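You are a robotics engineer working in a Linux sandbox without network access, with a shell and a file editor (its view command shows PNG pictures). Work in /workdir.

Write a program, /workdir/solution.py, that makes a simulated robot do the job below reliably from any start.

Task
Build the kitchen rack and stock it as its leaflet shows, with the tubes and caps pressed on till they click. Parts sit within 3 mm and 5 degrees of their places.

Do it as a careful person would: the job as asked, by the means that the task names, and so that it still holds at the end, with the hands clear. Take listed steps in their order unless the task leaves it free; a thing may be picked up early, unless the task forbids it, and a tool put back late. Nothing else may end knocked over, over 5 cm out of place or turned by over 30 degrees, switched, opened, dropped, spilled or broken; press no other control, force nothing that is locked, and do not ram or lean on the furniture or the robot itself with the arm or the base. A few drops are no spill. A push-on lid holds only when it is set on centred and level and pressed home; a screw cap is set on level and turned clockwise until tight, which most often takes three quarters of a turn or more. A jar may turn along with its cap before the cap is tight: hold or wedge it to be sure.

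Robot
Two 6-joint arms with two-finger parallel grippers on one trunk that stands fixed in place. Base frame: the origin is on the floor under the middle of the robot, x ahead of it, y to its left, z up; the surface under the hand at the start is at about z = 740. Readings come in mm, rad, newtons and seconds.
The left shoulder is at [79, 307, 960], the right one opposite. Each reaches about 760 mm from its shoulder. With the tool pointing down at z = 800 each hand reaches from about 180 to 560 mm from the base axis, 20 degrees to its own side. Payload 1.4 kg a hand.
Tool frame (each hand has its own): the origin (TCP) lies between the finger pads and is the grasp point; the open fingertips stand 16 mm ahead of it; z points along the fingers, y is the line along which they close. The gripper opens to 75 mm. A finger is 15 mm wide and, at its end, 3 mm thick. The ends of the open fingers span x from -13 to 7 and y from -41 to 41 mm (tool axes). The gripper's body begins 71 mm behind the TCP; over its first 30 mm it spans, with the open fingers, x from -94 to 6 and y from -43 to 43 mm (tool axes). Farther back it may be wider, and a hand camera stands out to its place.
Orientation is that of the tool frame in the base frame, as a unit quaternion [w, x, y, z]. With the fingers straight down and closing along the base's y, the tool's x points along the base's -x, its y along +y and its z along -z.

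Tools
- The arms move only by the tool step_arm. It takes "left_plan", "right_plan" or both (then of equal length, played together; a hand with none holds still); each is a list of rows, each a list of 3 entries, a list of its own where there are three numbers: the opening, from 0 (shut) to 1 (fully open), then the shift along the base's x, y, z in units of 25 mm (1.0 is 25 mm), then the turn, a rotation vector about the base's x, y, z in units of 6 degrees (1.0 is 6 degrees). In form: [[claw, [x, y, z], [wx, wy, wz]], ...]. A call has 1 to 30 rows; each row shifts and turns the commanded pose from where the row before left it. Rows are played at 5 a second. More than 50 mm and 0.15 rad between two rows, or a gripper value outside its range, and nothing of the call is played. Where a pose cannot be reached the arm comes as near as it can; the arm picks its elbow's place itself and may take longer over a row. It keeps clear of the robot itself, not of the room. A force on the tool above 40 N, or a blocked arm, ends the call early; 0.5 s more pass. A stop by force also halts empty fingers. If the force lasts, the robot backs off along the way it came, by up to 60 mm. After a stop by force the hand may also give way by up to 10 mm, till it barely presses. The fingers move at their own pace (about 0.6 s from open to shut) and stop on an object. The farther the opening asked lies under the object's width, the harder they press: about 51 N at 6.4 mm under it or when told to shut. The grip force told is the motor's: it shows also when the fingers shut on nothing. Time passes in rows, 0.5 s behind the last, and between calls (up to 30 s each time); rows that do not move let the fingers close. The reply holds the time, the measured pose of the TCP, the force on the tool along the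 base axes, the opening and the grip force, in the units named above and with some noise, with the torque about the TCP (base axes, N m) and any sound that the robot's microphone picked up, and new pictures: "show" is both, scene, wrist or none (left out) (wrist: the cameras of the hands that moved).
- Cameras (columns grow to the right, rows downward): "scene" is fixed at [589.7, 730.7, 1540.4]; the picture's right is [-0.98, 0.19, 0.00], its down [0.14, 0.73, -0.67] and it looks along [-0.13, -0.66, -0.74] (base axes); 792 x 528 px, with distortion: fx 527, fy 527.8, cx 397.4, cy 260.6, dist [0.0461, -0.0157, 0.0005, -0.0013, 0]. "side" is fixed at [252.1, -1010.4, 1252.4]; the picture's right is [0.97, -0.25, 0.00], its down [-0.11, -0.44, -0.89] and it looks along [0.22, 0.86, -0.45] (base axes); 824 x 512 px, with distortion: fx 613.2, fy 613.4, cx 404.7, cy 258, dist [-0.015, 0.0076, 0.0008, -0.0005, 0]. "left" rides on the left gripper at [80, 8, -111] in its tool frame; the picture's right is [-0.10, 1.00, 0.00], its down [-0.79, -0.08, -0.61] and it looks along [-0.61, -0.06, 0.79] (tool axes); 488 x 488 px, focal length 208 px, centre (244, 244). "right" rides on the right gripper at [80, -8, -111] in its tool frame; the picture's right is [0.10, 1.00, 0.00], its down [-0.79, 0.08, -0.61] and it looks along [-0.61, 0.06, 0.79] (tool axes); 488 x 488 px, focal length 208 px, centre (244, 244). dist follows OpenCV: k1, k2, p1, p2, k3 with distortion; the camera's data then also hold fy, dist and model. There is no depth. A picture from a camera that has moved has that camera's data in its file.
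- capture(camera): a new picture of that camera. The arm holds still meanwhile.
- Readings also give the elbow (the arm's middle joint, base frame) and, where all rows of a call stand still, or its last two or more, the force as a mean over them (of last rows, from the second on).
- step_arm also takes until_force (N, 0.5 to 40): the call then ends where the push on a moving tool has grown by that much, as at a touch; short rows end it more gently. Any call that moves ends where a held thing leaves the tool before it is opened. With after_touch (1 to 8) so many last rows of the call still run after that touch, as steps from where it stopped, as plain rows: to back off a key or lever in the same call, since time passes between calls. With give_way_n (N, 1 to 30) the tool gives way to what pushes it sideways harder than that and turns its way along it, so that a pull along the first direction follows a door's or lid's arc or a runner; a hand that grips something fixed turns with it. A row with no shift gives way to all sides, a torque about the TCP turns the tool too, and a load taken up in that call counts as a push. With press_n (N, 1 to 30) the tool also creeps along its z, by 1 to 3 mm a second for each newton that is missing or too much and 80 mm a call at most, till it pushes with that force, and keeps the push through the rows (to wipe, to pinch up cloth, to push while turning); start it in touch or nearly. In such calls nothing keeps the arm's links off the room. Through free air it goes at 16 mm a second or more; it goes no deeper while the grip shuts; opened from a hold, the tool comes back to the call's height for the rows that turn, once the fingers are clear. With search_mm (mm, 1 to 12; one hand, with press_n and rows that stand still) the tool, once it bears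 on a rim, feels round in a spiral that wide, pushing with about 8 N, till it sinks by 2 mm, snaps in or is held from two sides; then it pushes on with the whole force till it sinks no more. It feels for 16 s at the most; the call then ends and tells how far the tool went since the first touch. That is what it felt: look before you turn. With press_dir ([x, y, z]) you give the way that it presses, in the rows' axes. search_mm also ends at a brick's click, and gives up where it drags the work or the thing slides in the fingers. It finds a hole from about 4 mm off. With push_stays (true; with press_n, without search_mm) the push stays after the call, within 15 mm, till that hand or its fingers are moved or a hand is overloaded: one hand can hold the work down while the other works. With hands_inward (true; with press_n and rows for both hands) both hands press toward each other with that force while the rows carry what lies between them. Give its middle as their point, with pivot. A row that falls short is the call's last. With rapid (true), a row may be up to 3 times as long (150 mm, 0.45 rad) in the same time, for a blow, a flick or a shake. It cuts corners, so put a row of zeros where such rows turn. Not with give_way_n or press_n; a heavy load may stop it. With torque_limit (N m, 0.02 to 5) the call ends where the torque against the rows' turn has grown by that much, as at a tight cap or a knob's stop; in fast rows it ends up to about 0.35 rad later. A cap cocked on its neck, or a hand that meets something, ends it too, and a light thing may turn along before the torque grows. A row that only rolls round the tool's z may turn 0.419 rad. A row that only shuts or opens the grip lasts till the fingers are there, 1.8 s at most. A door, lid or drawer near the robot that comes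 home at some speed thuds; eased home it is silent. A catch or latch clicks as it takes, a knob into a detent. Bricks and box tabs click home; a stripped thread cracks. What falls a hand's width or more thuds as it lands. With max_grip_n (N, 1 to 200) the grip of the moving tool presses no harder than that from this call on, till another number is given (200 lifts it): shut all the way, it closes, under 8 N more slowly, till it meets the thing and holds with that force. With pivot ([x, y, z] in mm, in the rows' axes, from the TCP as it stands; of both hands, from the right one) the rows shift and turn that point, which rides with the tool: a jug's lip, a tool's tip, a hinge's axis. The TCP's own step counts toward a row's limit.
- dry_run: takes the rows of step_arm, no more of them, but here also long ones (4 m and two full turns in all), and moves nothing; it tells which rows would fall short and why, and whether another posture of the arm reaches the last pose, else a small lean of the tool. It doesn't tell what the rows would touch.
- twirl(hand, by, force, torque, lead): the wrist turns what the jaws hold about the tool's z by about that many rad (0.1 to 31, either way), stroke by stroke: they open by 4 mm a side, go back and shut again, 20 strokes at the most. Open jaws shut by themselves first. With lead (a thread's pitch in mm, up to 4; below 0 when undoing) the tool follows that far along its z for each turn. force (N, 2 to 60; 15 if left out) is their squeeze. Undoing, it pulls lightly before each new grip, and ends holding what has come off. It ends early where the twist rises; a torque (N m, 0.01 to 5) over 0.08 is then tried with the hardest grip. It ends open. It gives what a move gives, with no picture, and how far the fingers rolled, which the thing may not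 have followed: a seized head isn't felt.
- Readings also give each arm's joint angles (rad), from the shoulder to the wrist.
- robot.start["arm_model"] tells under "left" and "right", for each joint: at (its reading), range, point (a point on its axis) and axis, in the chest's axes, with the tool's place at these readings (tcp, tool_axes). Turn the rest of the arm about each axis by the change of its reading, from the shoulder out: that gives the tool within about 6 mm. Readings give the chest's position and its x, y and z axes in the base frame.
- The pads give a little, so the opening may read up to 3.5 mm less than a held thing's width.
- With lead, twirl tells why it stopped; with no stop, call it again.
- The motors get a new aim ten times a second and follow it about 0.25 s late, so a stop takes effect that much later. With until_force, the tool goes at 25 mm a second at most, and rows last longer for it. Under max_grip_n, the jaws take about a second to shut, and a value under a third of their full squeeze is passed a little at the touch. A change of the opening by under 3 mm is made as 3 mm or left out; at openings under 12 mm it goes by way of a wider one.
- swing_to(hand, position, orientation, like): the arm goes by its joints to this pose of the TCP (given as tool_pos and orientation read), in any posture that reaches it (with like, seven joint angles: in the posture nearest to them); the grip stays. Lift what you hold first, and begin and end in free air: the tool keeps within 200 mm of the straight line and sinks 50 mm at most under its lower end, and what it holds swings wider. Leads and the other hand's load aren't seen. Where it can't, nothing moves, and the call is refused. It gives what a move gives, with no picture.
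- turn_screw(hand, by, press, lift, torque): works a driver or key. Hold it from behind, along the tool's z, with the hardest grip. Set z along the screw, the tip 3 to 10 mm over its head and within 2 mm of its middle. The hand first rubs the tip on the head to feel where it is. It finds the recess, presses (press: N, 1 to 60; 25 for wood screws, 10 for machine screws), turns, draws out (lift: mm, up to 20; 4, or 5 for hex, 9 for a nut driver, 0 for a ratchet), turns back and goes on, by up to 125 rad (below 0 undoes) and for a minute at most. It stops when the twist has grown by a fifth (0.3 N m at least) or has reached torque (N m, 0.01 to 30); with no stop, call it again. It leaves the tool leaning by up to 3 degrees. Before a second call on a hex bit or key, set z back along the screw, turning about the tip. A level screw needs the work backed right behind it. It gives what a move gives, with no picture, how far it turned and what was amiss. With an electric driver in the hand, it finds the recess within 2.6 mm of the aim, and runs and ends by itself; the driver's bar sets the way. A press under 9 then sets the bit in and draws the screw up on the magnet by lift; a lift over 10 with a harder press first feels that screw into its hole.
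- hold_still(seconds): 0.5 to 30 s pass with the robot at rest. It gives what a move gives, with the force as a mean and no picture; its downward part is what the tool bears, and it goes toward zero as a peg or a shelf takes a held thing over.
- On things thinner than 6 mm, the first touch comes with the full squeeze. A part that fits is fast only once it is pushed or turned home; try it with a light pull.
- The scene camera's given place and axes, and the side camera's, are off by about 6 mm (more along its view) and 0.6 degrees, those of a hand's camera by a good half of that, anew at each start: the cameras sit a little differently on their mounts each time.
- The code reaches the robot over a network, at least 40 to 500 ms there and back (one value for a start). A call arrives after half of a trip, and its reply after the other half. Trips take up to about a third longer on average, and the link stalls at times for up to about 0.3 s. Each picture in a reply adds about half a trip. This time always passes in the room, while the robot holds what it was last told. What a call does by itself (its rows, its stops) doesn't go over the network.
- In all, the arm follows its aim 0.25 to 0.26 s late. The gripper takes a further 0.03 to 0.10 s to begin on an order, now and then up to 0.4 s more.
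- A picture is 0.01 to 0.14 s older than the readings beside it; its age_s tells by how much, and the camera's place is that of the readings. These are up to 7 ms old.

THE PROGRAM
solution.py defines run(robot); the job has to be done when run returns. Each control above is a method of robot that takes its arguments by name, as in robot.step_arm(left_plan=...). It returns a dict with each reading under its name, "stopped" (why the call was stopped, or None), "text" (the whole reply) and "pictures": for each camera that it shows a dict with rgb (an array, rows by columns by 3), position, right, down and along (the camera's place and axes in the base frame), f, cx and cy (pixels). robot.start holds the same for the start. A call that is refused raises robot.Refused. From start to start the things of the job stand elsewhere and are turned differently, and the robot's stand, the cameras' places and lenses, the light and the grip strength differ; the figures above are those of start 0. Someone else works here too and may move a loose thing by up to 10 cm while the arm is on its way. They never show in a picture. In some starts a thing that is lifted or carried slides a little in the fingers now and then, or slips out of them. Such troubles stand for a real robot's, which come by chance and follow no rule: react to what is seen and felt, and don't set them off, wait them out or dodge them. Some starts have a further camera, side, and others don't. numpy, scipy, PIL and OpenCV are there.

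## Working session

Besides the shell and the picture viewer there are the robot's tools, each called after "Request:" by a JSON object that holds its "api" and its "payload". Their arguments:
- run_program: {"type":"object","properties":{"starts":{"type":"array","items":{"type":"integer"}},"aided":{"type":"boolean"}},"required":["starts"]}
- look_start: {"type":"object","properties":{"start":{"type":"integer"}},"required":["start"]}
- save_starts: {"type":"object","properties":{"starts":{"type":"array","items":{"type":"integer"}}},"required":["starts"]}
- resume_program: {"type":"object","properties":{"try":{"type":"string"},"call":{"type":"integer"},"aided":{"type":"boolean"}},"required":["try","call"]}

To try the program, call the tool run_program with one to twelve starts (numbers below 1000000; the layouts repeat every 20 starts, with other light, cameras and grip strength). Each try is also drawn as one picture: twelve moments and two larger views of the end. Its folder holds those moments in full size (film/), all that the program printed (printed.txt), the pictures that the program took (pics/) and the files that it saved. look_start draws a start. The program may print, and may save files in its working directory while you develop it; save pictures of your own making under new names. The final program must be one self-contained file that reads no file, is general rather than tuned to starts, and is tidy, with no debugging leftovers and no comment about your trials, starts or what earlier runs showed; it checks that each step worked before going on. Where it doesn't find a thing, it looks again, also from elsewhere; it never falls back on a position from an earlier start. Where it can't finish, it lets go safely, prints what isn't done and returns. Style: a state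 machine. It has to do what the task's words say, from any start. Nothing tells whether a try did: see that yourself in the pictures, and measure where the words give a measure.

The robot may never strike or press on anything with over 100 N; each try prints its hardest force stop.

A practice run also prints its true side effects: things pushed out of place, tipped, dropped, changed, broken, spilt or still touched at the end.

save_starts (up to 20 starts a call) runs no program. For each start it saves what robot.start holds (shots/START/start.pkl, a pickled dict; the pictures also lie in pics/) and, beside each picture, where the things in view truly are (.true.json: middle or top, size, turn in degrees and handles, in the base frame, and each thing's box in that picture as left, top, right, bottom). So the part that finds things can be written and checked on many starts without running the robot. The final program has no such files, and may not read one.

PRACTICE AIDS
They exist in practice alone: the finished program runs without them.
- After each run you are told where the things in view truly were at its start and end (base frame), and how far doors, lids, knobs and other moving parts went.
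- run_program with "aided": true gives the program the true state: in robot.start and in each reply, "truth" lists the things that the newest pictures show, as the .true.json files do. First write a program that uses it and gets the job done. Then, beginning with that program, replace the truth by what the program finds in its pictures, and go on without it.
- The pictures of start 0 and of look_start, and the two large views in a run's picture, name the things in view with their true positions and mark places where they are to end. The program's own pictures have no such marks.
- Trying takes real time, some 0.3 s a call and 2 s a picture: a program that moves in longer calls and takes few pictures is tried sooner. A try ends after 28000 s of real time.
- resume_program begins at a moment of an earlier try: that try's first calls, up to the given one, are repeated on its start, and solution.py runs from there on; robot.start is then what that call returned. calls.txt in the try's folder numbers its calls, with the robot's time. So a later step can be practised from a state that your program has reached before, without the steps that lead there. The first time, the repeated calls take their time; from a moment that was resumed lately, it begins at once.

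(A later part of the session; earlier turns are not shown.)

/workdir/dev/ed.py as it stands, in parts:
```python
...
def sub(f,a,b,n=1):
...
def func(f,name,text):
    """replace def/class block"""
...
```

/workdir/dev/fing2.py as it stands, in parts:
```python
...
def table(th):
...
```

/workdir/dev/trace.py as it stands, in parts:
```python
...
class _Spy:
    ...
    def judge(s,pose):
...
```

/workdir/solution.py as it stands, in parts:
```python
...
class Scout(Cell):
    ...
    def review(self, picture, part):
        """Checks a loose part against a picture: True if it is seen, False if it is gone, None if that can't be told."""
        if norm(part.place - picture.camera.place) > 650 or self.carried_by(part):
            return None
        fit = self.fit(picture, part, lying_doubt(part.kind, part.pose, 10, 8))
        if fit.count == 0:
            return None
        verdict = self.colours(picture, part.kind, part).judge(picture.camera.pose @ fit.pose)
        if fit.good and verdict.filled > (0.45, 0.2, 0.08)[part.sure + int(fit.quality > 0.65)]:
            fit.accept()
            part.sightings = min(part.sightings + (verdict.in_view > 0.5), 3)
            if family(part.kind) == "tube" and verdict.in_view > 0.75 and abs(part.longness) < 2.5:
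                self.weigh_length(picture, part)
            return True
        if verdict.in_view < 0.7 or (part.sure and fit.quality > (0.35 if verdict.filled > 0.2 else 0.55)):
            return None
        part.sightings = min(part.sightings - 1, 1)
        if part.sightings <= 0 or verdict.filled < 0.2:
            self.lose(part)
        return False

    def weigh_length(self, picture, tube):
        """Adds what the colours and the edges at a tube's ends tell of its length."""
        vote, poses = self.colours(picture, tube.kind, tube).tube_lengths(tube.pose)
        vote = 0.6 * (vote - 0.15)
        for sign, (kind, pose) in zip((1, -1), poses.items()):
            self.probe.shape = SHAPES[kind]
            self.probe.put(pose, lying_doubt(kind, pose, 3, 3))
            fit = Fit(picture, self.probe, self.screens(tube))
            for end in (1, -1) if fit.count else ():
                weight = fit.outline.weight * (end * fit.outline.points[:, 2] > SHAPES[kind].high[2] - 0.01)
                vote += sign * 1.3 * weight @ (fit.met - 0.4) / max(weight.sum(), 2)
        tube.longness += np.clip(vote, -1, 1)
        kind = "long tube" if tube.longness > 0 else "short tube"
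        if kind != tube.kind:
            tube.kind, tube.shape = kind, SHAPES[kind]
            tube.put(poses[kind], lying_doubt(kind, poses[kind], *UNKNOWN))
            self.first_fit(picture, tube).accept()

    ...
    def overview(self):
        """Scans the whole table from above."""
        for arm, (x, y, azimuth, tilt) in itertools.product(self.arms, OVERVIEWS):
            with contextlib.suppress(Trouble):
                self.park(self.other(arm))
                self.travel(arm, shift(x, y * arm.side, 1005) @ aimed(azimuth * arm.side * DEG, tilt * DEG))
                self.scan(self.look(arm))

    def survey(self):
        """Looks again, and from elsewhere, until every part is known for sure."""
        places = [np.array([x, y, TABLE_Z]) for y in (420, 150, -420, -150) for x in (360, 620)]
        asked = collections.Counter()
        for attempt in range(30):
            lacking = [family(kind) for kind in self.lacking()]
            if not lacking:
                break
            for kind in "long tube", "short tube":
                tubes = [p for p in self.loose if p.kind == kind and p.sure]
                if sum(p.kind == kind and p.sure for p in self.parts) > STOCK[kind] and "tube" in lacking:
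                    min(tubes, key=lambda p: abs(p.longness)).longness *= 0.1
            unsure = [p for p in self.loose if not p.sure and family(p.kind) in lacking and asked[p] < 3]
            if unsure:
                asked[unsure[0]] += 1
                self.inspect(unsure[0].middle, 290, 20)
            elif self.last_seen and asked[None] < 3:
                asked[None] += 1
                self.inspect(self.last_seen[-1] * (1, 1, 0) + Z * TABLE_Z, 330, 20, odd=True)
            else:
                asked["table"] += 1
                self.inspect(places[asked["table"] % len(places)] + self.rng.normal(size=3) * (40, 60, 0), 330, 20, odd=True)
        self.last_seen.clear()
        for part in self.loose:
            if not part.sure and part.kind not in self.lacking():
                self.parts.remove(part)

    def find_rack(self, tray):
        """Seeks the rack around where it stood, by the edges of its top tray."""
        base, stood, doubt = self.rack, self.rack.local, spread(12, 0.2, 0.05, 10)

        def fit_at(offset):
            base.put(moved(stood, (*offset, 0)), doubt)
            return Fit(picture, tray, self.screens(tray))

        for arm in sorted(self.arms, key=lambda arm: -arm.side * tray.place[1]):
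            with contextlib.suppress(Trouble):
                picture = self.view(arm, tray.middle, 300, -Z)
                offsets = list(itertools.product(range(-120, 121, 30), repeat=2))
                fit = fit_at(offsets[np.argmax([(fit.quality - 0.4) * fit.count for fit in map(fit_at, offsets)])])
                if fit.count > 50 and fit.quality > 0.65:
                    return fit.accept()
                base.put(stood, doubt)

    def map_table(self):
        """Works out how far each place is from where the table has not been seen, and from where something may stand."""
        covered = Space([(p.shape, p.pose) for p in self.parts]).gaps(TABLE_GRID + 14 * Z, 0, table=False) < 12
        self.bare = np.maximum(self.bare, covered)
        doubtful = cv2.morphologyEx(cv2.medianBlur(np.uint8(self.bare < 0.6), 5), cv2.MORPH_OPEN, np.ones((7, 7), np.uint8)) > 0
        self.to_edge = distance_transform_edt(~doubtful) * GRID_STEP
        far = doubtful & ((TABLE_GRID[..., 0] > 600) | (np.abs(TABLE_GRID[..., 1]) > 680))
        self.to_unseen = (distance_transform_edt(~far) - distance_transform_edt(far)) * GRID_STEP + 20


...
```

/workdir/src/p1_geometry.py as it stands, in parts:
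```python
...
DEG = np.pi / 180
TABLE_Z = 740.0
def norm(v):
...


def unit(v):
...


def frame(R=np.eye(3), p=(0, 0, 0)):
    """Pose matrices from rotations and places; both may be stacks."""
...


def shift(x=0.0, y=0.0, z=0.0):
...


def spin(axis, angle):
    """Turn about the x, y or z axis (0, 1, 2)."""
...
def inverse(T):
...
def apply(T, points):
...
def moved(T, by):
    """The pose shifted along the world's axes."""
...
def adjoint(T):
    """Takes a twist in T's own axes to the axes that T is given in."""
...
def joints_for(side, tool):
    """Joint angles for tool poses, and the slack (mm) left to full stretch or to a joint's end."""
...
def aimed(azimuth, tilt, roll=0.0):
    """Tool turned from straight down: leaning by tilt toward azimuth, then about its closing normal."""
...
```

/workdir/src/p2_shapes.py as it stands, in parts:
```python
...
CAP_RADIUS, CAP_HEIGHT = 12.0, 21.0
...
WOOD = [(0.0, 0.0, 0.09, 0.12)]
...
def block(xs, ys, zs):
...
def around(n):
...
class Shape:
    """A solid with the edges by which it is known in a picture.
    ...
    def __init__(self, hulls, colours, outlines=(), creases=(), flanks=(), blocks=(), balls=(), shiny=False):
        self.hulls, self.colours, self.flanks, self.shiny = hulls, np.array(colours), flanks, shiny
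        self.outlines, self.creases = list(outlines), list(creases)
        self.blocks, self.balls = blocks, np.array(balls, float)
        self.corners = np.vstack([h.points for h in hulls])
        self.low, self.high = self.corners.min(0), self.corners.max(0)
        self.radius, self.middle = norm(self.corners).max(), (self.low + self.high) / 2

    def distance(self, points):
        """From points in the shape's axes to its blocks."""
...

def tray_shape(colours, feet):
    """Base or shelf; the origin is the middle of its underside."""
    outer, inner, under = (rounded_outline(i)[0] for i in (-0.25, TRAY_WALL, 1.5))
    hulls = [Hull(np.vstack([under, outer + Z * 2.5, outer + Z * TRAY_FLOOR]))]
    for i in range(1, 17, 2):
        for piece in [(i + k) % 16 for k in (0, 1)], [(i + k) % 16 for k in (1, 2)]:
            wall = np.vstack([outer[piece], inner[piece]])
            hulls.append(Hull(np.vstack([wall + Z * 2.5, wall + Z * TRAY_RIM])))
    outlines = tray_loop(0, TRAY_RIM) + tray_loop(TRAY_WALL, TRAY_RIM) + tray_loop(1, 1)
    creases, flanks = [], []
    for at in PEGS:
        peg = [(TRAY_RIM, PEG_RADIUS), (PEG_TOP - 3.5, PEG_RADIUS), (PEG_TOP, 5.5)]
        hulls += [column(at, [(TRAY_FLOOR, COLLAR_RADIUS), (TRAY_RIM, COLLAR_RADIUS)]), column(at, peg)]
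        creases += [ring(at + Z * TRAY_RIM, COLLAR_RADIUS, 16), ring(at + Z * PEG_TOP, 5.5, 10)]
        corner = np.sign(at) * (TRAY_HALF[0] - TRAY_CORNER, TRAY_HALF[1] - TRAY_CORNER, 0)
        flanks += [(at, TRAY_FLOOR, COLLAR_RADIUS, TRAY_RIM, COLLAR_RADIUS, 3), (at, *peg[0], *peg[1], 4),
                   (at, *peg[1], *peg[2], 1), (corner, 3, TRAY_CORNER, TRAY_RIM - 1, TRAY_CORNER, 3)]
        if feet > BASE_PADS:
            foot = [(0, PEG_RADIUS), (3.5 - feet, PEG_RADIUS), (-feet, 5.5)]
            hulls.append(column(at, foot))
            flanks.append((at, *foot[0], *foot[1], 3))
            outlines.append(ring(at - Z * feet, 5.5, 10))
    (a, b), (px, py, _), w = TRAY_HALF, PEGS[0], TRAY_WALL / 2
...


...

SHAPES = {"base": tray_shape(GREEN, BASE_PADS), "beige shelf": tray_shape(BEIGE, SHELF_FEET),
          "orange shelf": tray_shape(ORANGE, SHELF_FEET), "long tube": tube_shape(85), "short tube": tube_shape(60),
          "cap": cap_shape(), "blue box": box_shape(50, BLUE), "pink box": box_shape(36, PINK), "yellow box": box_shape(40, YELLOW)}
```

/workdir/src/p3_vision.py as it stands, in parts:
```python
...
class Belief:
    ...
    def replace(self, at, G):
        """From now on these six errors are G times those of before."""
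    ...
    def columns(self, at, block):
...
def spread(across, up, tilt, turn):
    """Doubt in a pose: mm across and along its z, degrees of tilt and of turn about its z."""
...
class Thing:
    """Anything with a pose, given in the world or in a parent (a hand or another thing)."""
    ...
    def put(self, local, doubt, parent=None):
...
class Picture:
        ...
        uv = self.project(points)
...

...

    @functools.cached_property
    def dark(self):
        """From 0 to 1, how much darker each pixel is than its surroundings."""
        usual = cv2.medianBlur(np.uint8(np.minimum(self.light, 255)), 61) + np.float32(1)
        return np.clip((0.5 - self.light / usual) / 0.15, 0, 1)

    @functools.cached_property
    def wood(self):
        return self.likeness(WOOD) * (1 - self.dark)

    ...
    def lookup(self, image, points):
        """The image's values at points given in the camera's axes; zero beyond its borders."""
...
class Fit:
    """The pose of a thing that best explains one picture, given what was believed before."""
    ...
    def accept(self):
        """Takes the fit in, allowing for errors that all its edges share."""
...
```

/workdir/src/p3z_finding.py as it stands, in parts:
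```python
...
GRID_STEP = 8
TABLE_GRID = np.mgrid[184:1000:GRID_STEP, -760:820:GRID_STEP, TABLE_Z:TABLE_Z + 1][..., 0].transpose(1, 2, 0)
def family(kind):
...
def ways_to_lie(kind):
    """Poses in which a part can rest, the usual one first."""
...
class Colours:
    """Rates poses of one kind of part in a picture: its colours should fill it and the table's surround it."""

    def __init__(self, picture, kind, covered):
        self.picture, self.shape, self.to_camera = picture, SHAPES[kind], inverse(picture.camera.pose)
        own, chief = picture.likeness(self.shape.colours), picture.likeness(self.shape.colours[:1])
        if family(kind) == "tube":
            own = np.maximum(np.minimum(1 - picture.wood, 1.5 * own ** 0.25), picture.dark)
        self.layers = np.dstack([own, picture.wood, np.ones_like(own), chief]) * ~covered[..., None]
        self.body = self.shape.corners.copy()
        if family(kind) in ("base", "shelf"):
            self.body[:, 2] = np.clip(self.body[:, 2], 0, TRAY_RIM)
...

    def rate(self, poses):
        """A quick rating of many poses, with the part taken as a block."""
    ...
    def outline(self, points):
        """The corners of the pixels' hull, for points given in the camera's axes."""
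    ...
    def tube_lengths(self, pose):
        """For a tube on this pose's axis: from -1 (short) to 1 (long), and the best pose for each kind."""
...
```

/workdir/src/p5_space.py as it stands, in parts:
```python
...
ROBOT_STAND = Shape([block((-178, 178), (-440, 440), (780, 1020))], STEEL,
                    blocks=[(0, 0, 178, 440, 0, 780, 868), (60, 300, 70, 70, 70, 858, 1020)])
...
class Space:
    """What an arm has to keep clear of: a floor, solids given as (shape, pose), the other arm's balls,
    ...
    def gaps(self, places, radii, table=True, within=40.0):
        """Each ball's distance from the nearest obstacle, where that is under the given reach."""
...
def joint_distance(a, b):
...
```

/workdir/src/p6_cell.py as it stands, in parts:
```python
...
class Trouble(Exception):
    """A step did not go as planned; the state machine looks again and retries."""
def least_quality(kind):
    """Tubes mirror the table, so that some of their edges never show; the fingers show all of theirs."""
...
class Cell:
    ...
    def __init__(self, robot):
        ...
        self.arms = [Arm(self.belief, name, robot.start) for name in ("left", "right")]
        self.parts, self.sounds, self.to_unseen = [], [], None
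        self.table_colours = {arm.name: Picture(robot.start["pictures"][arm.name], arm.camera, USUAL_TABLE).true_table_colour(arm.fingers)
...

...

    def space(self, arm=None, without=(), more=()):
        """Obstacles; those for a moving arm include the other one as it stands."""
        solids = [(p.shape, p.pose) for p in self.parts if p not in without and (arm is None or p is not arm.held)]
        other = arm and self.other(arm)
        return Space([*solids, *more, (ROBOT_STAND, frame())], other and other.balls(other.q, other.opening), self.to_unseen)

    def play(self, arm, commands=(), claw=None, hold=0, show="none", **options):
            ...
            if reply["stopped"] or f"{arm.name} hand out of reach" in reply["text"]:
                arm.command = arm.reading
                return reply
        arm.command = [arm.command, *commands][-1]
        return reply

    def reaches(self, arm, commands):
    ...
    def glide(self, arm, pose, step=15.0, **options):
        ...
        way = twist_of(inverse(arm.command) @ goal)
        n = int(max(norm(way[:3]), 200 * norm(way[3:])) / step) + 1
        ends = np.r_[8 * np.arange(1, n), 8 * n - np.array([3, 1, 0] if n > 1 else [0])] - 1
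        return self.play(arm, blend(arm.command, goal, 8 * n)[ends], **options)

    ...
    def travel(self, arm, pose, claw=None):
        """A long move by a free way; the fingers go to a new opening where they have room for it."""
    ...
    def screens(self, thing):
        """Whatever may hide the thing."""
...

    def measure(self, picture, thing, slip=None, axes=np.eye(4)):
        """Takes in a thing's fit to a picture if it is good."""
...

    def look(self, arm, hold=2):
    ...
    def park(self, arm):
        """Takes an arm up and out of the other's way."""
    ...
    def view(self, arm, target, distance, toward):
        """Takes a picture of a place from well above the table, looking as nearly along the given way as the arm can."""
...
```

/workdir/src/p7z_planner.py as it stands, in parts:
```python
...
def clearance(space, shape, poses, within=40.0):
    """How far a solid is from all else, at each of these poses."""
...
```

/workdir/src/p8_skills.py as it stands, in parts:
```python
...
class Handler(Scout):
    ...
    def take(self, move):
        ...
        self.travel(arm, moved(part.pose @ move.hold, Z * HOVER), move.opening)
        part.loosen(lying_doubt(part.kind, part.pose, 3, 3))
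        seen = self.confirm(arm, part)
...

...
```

View /tmp/v.png

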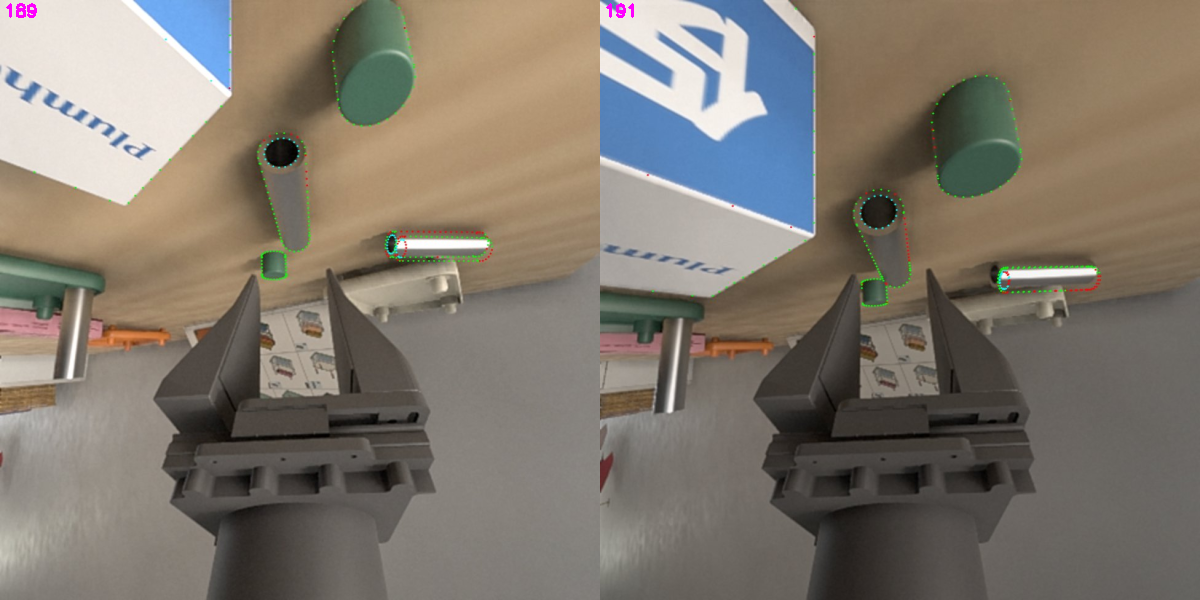

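```bash
cd /workdir/dev; cp -r ../src /tmp/src_029; python3 - <<'E'
from ed import *
# ---- shapes
sub('p2','''def tray_shape(colours, feet):''','''def slab(half_x, half_y, height):
    """A plain block to keep clear of; the origin is the middle of its bottom."""
    return Shape([block((-half_x, half_x), (-half_y, half_y), (0, height))], WOOD, blocks=[(0, 0, half_x, half_y, 20, 0, height)])


def tray_shape(colours, feet):''')
sub('p2','''        self.radius, self.middle = norm(self.corners).max(), (self.low + self.high) / 2
''','''        self.radius, self.middle = norm(self.corners).max(), (self.low + self.high) / 2
        self.small = self.radius < 60
''')
# ---- picture
sub('p3','''    @functools.cached_property
    def wood(self):''','''    @functools.cached_property
    def striking(self):
        """From 0 to 1, how much each pixel differs from its surroundings in any way."""
        soft = cv2.GaussianBlur(self.rgb, (0, 0), 1.0)
        usual = cv2.medianBlur(np.uint8(soft), 61) + np.float32(0.5)
        return np.clip(np.abs(np.log((soft + 8) / (usual + 8))).max(2) / 0.12 - 0.5, 0, 1)

    @functools.cached_property
    def wood(self):''')
# ---- finding
func('p3z','lying_doubt','''
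def lying_doubt(kind, pose, across, turn, rise=0.2, tilt=0.05):
    """Doubt in the pose of a part at rest; a round part's turn about its axis is of no account."""
    up = np.abs(pose[2, :3]) > 0.7
    turns = np.where(up, turn, tilt) * (1, 1, 0.001 if SHAPES[kind].small else 1)
    return np.r_[np.where(up, rise, across), turns * DEG]


class Terrain:
    """The heights at which a falling part would meet the table or one of the solids, around a place."""

    STEP, REACH = 2.5, 250

    def __init__(self, solids, shape, place):
        self.shape, self.place = shape, place * (1, 1, 0)
        span = slice(-self.REACH, self.REACH + 1, self.STEP)
        sky = self.place + 1e5 * Z
        rays = unit(np.mgrid[span, span, 0:1].reshape(3, -1).T + self.place + TABLE_Z * Z - sky)
        depth = np.min([solid.depth(apply(inverse(pose), sky[None])[0], rays @ pose[:3, :3]) for solid, pose in solids], 0, initial=1e6)
        heights = np.maximum(sky[2] + depth * rays[:, 2], TABLE_Z).reshape(int(len(rays) ** 0.5), -1)
        self.heights = cv2.dilate(heights, np.ones((3, 3) if shape.small else (7, 7), np.uint8))

    def height(self, places):
        at = np.clip(((places - self.place)[..., :2] + self.REACH) / self.STEP + 0.5, 0, len(self.heights) - 1).astype(int)
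        return self.heights[at[..., 0], at[..., 1]]

    def lower(self, poses):
        """The poses, raised or lowered till the part touches."""
        balls = apply(poses, self.shape.balls[:, :3])
        return moved(poses, Z * (self.height(balls) + self.shape.balls[:, 3] - balls[..., 2]).max(-1, keepdims=True))
''')
sub('p3z','''    """Rates poses of one kind of part in a picture: its colours should fill it and the table's surround it."""

    def __init__(self, picture, kind, covered):''','''    """Rates poses of one kind of part in a picture: its colours should fill it and the table's surround it.

    Where a terrain is given, the part may lie on anything in it, and any other colour may surround it."""

    def __init__(self, picture, kind, covered, terrain=None):''')
sub('p3z','''        if family(kind) == "tube":
            own = np.maximum(np.minimum(1 - picture.wood, 1.5 * own ** 0.25), picture.dark)
        self.layers = np.dstack([own, picture.wood, np.ones_like(own), chief]) * ~covered[..., None]
        self.body = self.shape.corners.copy()
''','''        if family(kind) == "tube" and terrain:
            own = chief = picture.striking
        elif family(kind) == "tube":
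            own = np.maximum(np.minimum(1 - picture.wood, 1.5 * own ** 0.25), picture.dark)
        self.layers = np.dstack([own, 1 - own if terrain else picture.wood, np.ones_like(own), chief]) * ~covered[..., None]
        self.terrain, self.body = terrain, self.shape.corners.copy()
''')
func('p3z','guesses','''
    def guesses(self, rest, most, lean=0.0):
        """The likeliest poses of a part that lies in this way or leans by about so much, best first."""
        shape, terrain, rng = self.shape, self.terrain, np.random.default_rng(0)
        middle = apply(rest, self.middle[None])[0]
        step = 1 + int(shape.radius / 70)
        scatter = np.array([4 * step, 4 * step, 0.12, lean, lean * (not shape.small)])

        def posed(places):
            x, y, turn, pitch, roll = places.T
            poses = shift(x, y, middle[2]) @ spin(2, turn) @ spin(1, pitch) @ spin(0, roll) @ moved(rest, -middle)
            return terrain.lower(poses) if terrain else poses

        seeds = np.pad(TABLE_GRID[::step, ::step, :2].reshape(-1, 2), ((0, 0), (0, 3)))
        if terrain:
            seeds = seeds[norm(seeds[:, :2] - terrain.place[:2]) < terrain.REACH - shape.radius / 2]
        local = apply(self.to_camera @ posed(seeds), self.middle[None])[:, 0]
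        tint = self.picture.lookup(cv2.blur(self.layers, (3 * step ** 2,) * 2), local)
        near_ground = self.picture.lookup(cv2.blur(self.layers[..., 1], (40 * step ** 2,) * 2), local)
        seeds = seeds[(tint[:, 0] > 0.4) & (tint[:, 3] > 0.15) & (near_ground > 0.1) & (norm(local) < 620)]
        turns = np.arange(1 if shape.small and abs(rest[2, 2]) > 0.5 else 12) * np.pi / 12
        places = np.repeat(seeds, len(turns), 0)
        places[:, 2] = np.tile(turns, len(seeds))
        places[:, 3:] = rng.normal(size=(len(places), 2)) * scatter[3:]
        rating, found = np.concatenate([self.rate(posed(p)) for p in np.array_split(places, len(places) // 1000 + 1)]), []
        while len(found) < most and rating.max(initial=0) > 0.12:
            best = places[rating.argmax()]
            rating[norm(places[:, :2] - best[:2]) < min(0.6 * shape.radius, 25 if terrain else np.inf)] = 0
            for width in np.repeat((1, 0.7, 0.4, 0.25), 3 if lean else 1):
                tries = np.vstack([best, best + rng.normal(size=(100, 5)) * scatter * width])
                rated = self.rate(posed(tries))
                best = tries[rated.argmax()]
            found.append((rated.max(), posed(best[None])[0]))
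        return [pose for _, pose in sorted(found, key=lambda guess: -guess[0])]
''')
# ---- cell
sub('p6','''        self.parts, self.sounds, self.to_unseen = [], [], None''','''        self.parts, self.sounds, self.to_unseen, self.unsafe = [], [], None, []''')
sub('p6','''    def space(self, arm=None, without=(), more=()):
        """Obstacles; those for a moving arm include the other one as it stands."""
        solids = [(p.shape, p.pose) for p in self.parts if p not in without and (arm is None or p is not arm.held)]
        other = arm and self.other(arm)
        return Space([*solids, *more, (ROBOT_STAND, frame())], other and other.balls(other.q, other.opening), self.to_unseen)
''','''    def solids(self, without=()):
        return [(p.shape, p.pose) for p in self.parts if p not in without]

    def space(self, arm=None, without=(), more=()):
        """Obstacles; those for a moving arm include the other one as it stands."""
        solids = self.solids([*without, arm and arm.held]) + [*more, *self.unsafe, (ROBOT_STAND, frame())]
        other = arm and self.other(arm)
        return Space(solids, other and other.balls(other.q, other.opening), self.to_unseen)
''')
sub('p6','''                arm.command = arm.reading
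                return reply
''','''                arm.command = arm.reading
                if arm.held is not None and "left the tool" in reply["text"]:
                    raise Trouble(f"the {arm.held.kind} slipped out")
                return reply
''')
sub('p6','''        n = int(max(norm(way[:3]), 200 * norm(way[3:])) / step) + 1
''','''        swing = joint_distance(*joints_for(arm.side, np.array([arm.command, goal]))[0])
        n = int(max(norm(way[:3]), 200 * norm(way[3:]), swing / 3) / step) + 1
''')
sub('p6','''    def measure(self, picture, thing, slip=None, axes=np.eye(4)):''','''    def measure(self, picture, thing, slip=None, axes=np.eye(4)):''')
E
cat > ../src/p6z_scout.py <<'E'
# ---------------------------------------------------------------- keeping track of the parts

STOCK = {"base": 1, "orange shelf": 1, "pink box": 1, "blue box": 1, "yellow box": 1, "beige shelf": 1,
         "cap": 4, "long tube": 4, "short tube": 4}
UNKNOWN = (300, 60)
OVERVIEWS = [(300, 380, 20, 10), (480, 380, 25, 22), (500, 230, -20, 25), (320, 180, -15, 8)]
CAP_OVER = shift(z=CAP_HEIGHT) @ spin(0, np.pi)


class Part(Thing):
    """A part of the job. Its evidence tells that a tube is a long one, or that a cap's mouth is where it is taken to be."""

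    def __init__(self, belief, kind, pose, doubt, evidence):
        super().__init__(belief, kind, SHAPES[kind], pose, doubt)
        self.sightings, self.evidence = 1, evidence

    @property
    def sure(self):
        return self.sightings >= 2 and (abs(self.evidence) > 1.1 or not self.shape.small)

    @property
    def middle(self):
        return apply(self.pose, self.shape.middle[None])[0]

    @property
    def upright(self):
        return abs(self.pose[2, 2]) > 0.7

    @property
    def raised(self):
        """Whether it lies on something other than the table."""
        rest = min(ways_to_lie(self.kind), key=lambda way: abs(way[2, 2] - self.upright))
        return self.middle[2] > apply(rest, self.shape.middle[None])[0, 2] + 3.5


class Scout(Cell):
    """Finds the parts on the table, and finds them again when they have moved or fallen."""

    def __init__(self, robot):
        super().__init__(robot)
        self.bare, self.lost, self.rng = np.zeros(TABLE_GRID.shape[:2]), {}, np.random.default_rng(0)
        self.probe = Thing(self.belief, "probe", None, frame(), np.ones(6))
        for arm in self.arms:
            self.measure(self.picture(robot.start, arm.camera), arm.fingers)

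    @property
    def loose(self):
        return [p for p in self.parts if p.parent is None]

    @property
    def rack(self):
        return next(p for p in self.parts if p.kind == "base")

    @property
    def hands(self):
        return [arm.fingers for arm in self.arms]

    def carried_by(self, tray):
        return [p for p in self.parts if p.parent is tray]

    def lacking(self):
        return [kind for kind, n in STOCK.items() if sum(p.kind == kind and p.sure for p in self.parts) < n]

    def lose(self, part):
        """Notes where a part was last known; till it has been sought, the arms keep well above that place."""
        self.parts.remove(part)
        terrain = Terrain(self.solids(), part.shape, part.middle)
        top = terrain.height(terrain.place + around(24) * np.arange(0, 100, 8)[:, None, None]).max()
        self.lost.setdefault(part.kind, terrain.place + Z * top)
        if part.parent is not None:
            self.unsafe.append((slab(130, 130, 55), frame(p=terrain.place + Z * top)))

    def colours(self, picture, kind, but=None):
        """Other things are left out of the rating, unless they lie behind the part."""
        def behind(thing):
            eye, target = apply(inverse(thing.pose), np.array([picture.camera.place, but.middle]))
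            return norm(target - eye) < thing.shape.depth(eye, unit(target - eye)[None])[0] < np.inf

        others = [p for p in self.parts if p is not but and not (but and but.raised and behind(p))]
        return Colours(picture, kind, picture.covered(others + self.hands))

    def review(self, picture, part):
        """Checks a loose part against a picture: True if it is seen, False if it is gone, None if that can't be told."""
        if norm(part.place - picture.camera.place) > 650 or self.carried_by(part):
            return None
        fit = self.fit(picture, part, lying_doubt(part.kind, part.pose, 10, 8, *(4, 4) * part.raised))
        if fit.count == 0:
            return None
        verdict = self.colours(picture, part.kind, part).judge(picture.camera.pose @ fit.pose)
        mirrors = part.shape.shiny and part.raised
        if fit.good and (mirrors or verdict.filled > (0.45, 0.2, 0.08)[part.sure + int(fit.quality > 0.65)]):
            fit.accept()
            part.sightings = min(part.sightings + (verdict.in_view > 0.5), 3)
            if part.shape.small and verdict.in_view > 0.75 and abs(part.evidence) < 2.5:
                (self.weigh_mouth if part.kind == "cap" else self.weigh_length)(picture, part)
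            return True
        if verdict.in_view < 0.7 or (part.sure and fit.quality > (0.35 if verdict.filled > 0.2 else 0.55)):
            return None
        part.sightings = min(part.sightings - 1, 1)
        if part.sightings <= 0 or verdict.filled < 0.2:
            self.lose(part)
        return False

    def weigh_length(self, picture, tube):
        """Adds what the colours and the edges at a tube's ends tell of its length."""
        vote, poses = self.colours(picture, tube.kind, tube).tube_lengths(tube.pose)
        vote = 0.6 * (vote - 0.15)
        for sign, (kind, pose) in zip((1, -1), poses.items()):
            fit = Fit(picture, self.probe_at(kind, pose, lying_doubt(kind, pose, 3, 3)), self.screens(tube))
            for end in (1, -1) if fit.count else ():
                weight = fit.outline.weight * (end * fit.outline.points[:, 2] > SHAPES[kind].high[2] - 0.01)
                vote += sign * 1.3 * weight @ (fit.met - 0.4) / max(weight.sum(), 2)
        tube.evidence += np.clip(vote, -1, 1)
        kind = "long tube" if tube.evidence > 0 else "short tube"
        if kind != tube.kind:
            tube.kind, tube.shape = kind, SHAPES[kind]
            tube.put(poses[kind], lying_doubt(kind, poses[kind], *UNKNOWN))
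            self.first_fit(picture, tube).accept()

    def weigh_mouth(self, picture, cap):
        """Adds what a cap's nearer end tells of the way round that it lies: its mouth is dark within."""
        pose = inverse(picture.camera.pose) @ cap.pose
        facing = unit(inverse(pose)[:3, 3] - cap.shape.middle)[2]
        if abs(facing) > 0.45:
            end = Z * CAP_HEIGHT * (facing > 0)
            inner, outer = (picture.lookup(picture.light, apply(pose, end + around(12) * r)).mean() for r in (4, 10))
            cap.evidence += np.sign(facing) * np.clip((inner / outer - 0.87) / 0.1, -1, 1)
        if cap.evidence < 0:
            cap.local, cap.evidence = cap.local @ CAP_OVER, -cap.evidence
            self.belief.replace(cap.at, self.belief.columns(cap.at, adjoint(inverse(CAP_OVER))))

    def probe_at(self, kind, pose, doubt):
        self.probe.shape = SHAPES[kind]
        self.probe.put(pose, doubt)
        return self.probe

    def first_fit(self, picture, thing):
        return Fit(picture, thing, self.screens(thing), roughly_there=True)

    def take_up(self, picture, kind, pose, doubt, evidence):
        part = Part(self.belief, kind, pose, doubt, evidence)
        self.parts.append(part)
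        self.first_fit(picture, part).accept()
        return part

    def discover(self, picture, kind, rest, odd):
        """Takes up the parts of a kind that lie in this way on the table and are not yet known."""
        colours, small = self.colours(picture, kind), SHAPES[kind].small
        for pose in colours.guesses(rest, 12 if small else 3):
            if Space(self.solids()).gaps(apply(pose, colours.shape.middle[None]), 0, table=False)[0] < 6:
                continue
            if family(kind) == "tube":
                vote, poses = colours.tube_lengths(pose)
                kind = "long tube" if vote > 0 else "short tube"
                pose = poses[kind]
            doubt = lying_doubt(kind, pose, *UNKNOWN)
            fit = self.first_fit(picture, self.probe_at(kind, pose, doubt))
            verdict = self.colours(picture, kind).judge(picture.camera.pose @ fit.pose)
            if small:
                found = fit.quality > (0.72 if kind == "cap" else 0.5) and verdict.filled > 0.55 and verdict.worst_border > 0.35
            else:
                found = fit.quality > 0.68 and verdict.worst_filled > 0.5
            if found and verdict.in_view > (0.75 if small else 0.55):
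                part = self.take_up(picture, kind, pose, doubt, 2.5 * (kind == "cap" and not odd))
                if family(kind) == "tube":
                    self.weigh_length(picture, part)
                if not small:
                    break

    def discover_fallen(self, picture, kind, place):
        """Takes up a part that fell near a place, however it lies or leans on what is there."""
        shape, known, found = SHAPES[kind], Space(self.solids()), []
        alike = [p for p in self.parts if family(p.kind) == family(kind) and shape.small]
        colours = Colours(picture, kind, picture.covered(alike + self.hands), Terrain(self.solids(), shape, place))
        for rest, lean in itertools.product(ways_to_lie(kind), (0, 12)):
            for pose in colours.guesses(rest, 8, lean * DEG) if not (lean and shape.small and rest[2, 2] > 0.5) else ():
                doubt = lying_doubt(kind, pose, *UNKNOWN, 2 + lean, 0.5 + lean)
                for _ in range(2):
                    start, fit = pose, self.first_fit(picture, self.probe_at(kind, pose, doubt))
                    pose = picture.camera.pose @ fit.pose
                sunk = (colours.terrain.lower(pose) - pose)[2, 3]
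                if fit.count > shape.radius / 4 + 12 and sunk > -12 and clearance(known, shape, pose) > -7:
                    found.append((fit.quality - lean / 200, colours.judge(pose), start, doubt))
        for quality, verdict, pose, doubt in sorted(found, key=lambda each: -each[0]):
            if quality > least_quality(kind) + 0.15 and verdict.filled > 0.4 and verdict.in_view > 0.5:
                return self.take_up(picture, kind, pose, doubt, {"long tube": 3, "short tube": -3}.get(kind, 0))

    def scan(self, picture, odd=False):
        """Takes in all that a picture shows of the table; odd also looks for parts that have fallen."""
        for part in sorted(self.loose, key=lambda p: (not p.sure, -p.shape.radius)):
            self.review(picture, part)
        picture.silhouettes.clear()
        for kind, place in self.lost.items():
            if odd and sum(p.kind == kind for p in self.parts) < STOCK[kind]:
                self.discover_fallen(picture, kind, place)
        for kind in dict.fromkeys(k.replace("long", "short") for k in self.lacking()):
            for rest in ways_to_lie(kind)[:None if odd else 1]:
                self.discover(picture, kind, rest, odd)
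        local = apply(inverse(picture.camera.pose), TABLE_GRID)
        clear = picture.wood * ~picture.covered(self.hands)
        self.bare = np.maximum(self.bare, picture.lookup(clear, local) * (norm(local) < 800))

    def inspect(self, target, distance, odd=False, toward=None):
        """Scans a picture of a place, taken along the given way or from a side that is chosen by chance."""
        toward = aimed(self.rng.uniform(0, 2 * np.pi), 20 * DEG)[:3, 2] if toward is None else toward
        for arm in sorted(self.arms, key=lambda arm: -arm.side * (target[1] + self.rng.normal() * 50)):
            with contextlib.suppress(Trouble):
                return self.scan(self.view(arm, target, distance, toward), odd)

    def examine(self, part):
        """Takes a closer look at a part; a cap that lies on its side is seen from one of its ends."""
        if part.kind == "cap" and not part.upright:
            self.inspect(part.middle, 250, toward=part.pose[:3, 2] * self.rng.choice((-1, 1)) - Z)
        else:
            self.inspect(part.middle, 290)

    def overview(self):
        """Scans the whole table from above."""
        for arm, (x, y, azimuth, tilt) in itertools.product(self.arms, OVERVIEWS):
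            with contextlib.suppress(Trouble):
                self.park(self.other(arm))
                self.travel(arm, shift(x, y * arm.side, 1005) @ aimed(azimuth * arm.side * DEG, tilt * DEG))
                picture = self.look(arm)
                self.measure(picture, arm.fingers)
                self.scan(picture)

    def survey(self):
        """Looks again, and from elsewhere, until every part is known for sure."""
        places = [np.array([x, y, TABLE_Z]) for y in (420, 150, -420, -150) for x in (360, 620)]
        asked = collections.Counter()
        for _ in range(32):
            lacking = [family(kind) for kind in self.lacking()]
            if not lacking:
                break
            for kind in "long tube", "short tube":
                tubes = [p for p in self.loose if p.kind == kind and p.sure]
                if sum(p.kind == kind and p.sure for p in self.parts) > STOCK[kind] and "tube" in lacking:
                    min(tubes, key=lambda p: abs(p.evidence)).evidence *= 0.1
            unsure = [p for p in self.loose if not p.sure and family(p.kind) in lacking]
            lost = [kind for kind in self.lost if family(kind) in lacking and asked[kind] < 5 + asked["table"] // 2]
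            if unsure and asked[unsure[0]] >= 5:
                self.parts.remove(unsure[0])
            elif unsure:
                asked[unsure[0]] += 1
                self.examine(unsure[0])
            elif lost:
                aside = self.rng.normal(size=3) * (20, 20, 0) * min(asked[lost[0]], 3)
                asked[lost[0]] += 1
                self.inspect(self.lost[lost[0]] + aside, 280 if SHAPES[lost[0]].small else 330, odd=True)
            else:
                asked["table"] += 1
                self.inspect(places[asked["table"] % len(places)] + self.rng.normal(size=3) * (40, 60, 0), 330, odd=True)
        self.lost, self.unsafe = {kind: place for kind, place in self.lost.items() if kind in self.lacking()}, []
        for part in self.loose:
            if not part.sure and part.kind not in self.lacking():
                self.parts.remove(part)

    def relocate(self, picture, thing, whole, poses, doubt):
        """Tries poses of a whole for the one at which a thing on it best fits a picture; False if none does."""
        def fit_at(pose):
            whole.put(pose, doubt)
            return Fit(picture, thing, self.screens(thing))

        fit = fit_at(poses[np.argmax([(fit.quality - 0.4) * fit.count for fit in map(fit_at, poses)])])
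        found = fit.count > thing.shape.radius / 3 and fit.quality > least_quality(thing.kind) + 0.15
        if found:
            fit.accept()
        else:
            whole.put(poses[0], doubt)
        return found

    def find_rack(self, tray):
        """Seeks the rack around where it stood, by the edges of its top tray."""
        offsets = sorted(itertools.product(range(-120, 121, 30), repeat=2), key=np.linalg.norm)
        poses = [moved(self.rack.local, (*offset, 0)) for offset in offsets]
        for arm in sorted(self.arms, key=lambda arm: -arm.side * tray.place[1]):
            with contextlib.suppress(Trouble):
                if self.relocate(self.view(arm, tray.middle, 300, -Z), tray, self.rack, poses, spread(12, 0.2, 0.05, 10)):
                    break

    def map_table(self):
        """Works out how far each place is from where the table has not been seen, and from where something may stand."""
        covered = Space(self.solids()).gaps(TABLE_GRID + 14 * Z, 0, table=False) < 12
        self.bare = np.maximum(self.bare, covered)
        doubtful = cv2.morphologyEx(cv2.medianBlur(np.uint8(self.bare < 0.6), 5), cv2.MORPH_OPEN, np.ones((7, 7), np.uint8)) > 0
        self.to_edge = distance_transform_edt(~doubtful) * GRID_STEP
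        far = doubtful & ((TABLE_GRID[..., 0] > 600) | (np.abs(TABLE_GRID[..., 1]) > 680))
        self.to_unseen = (distance_transform_edt(~far) - distance_transform_edt(far)) * GRID_STEP + 20
E
```

```text
(no output)
```

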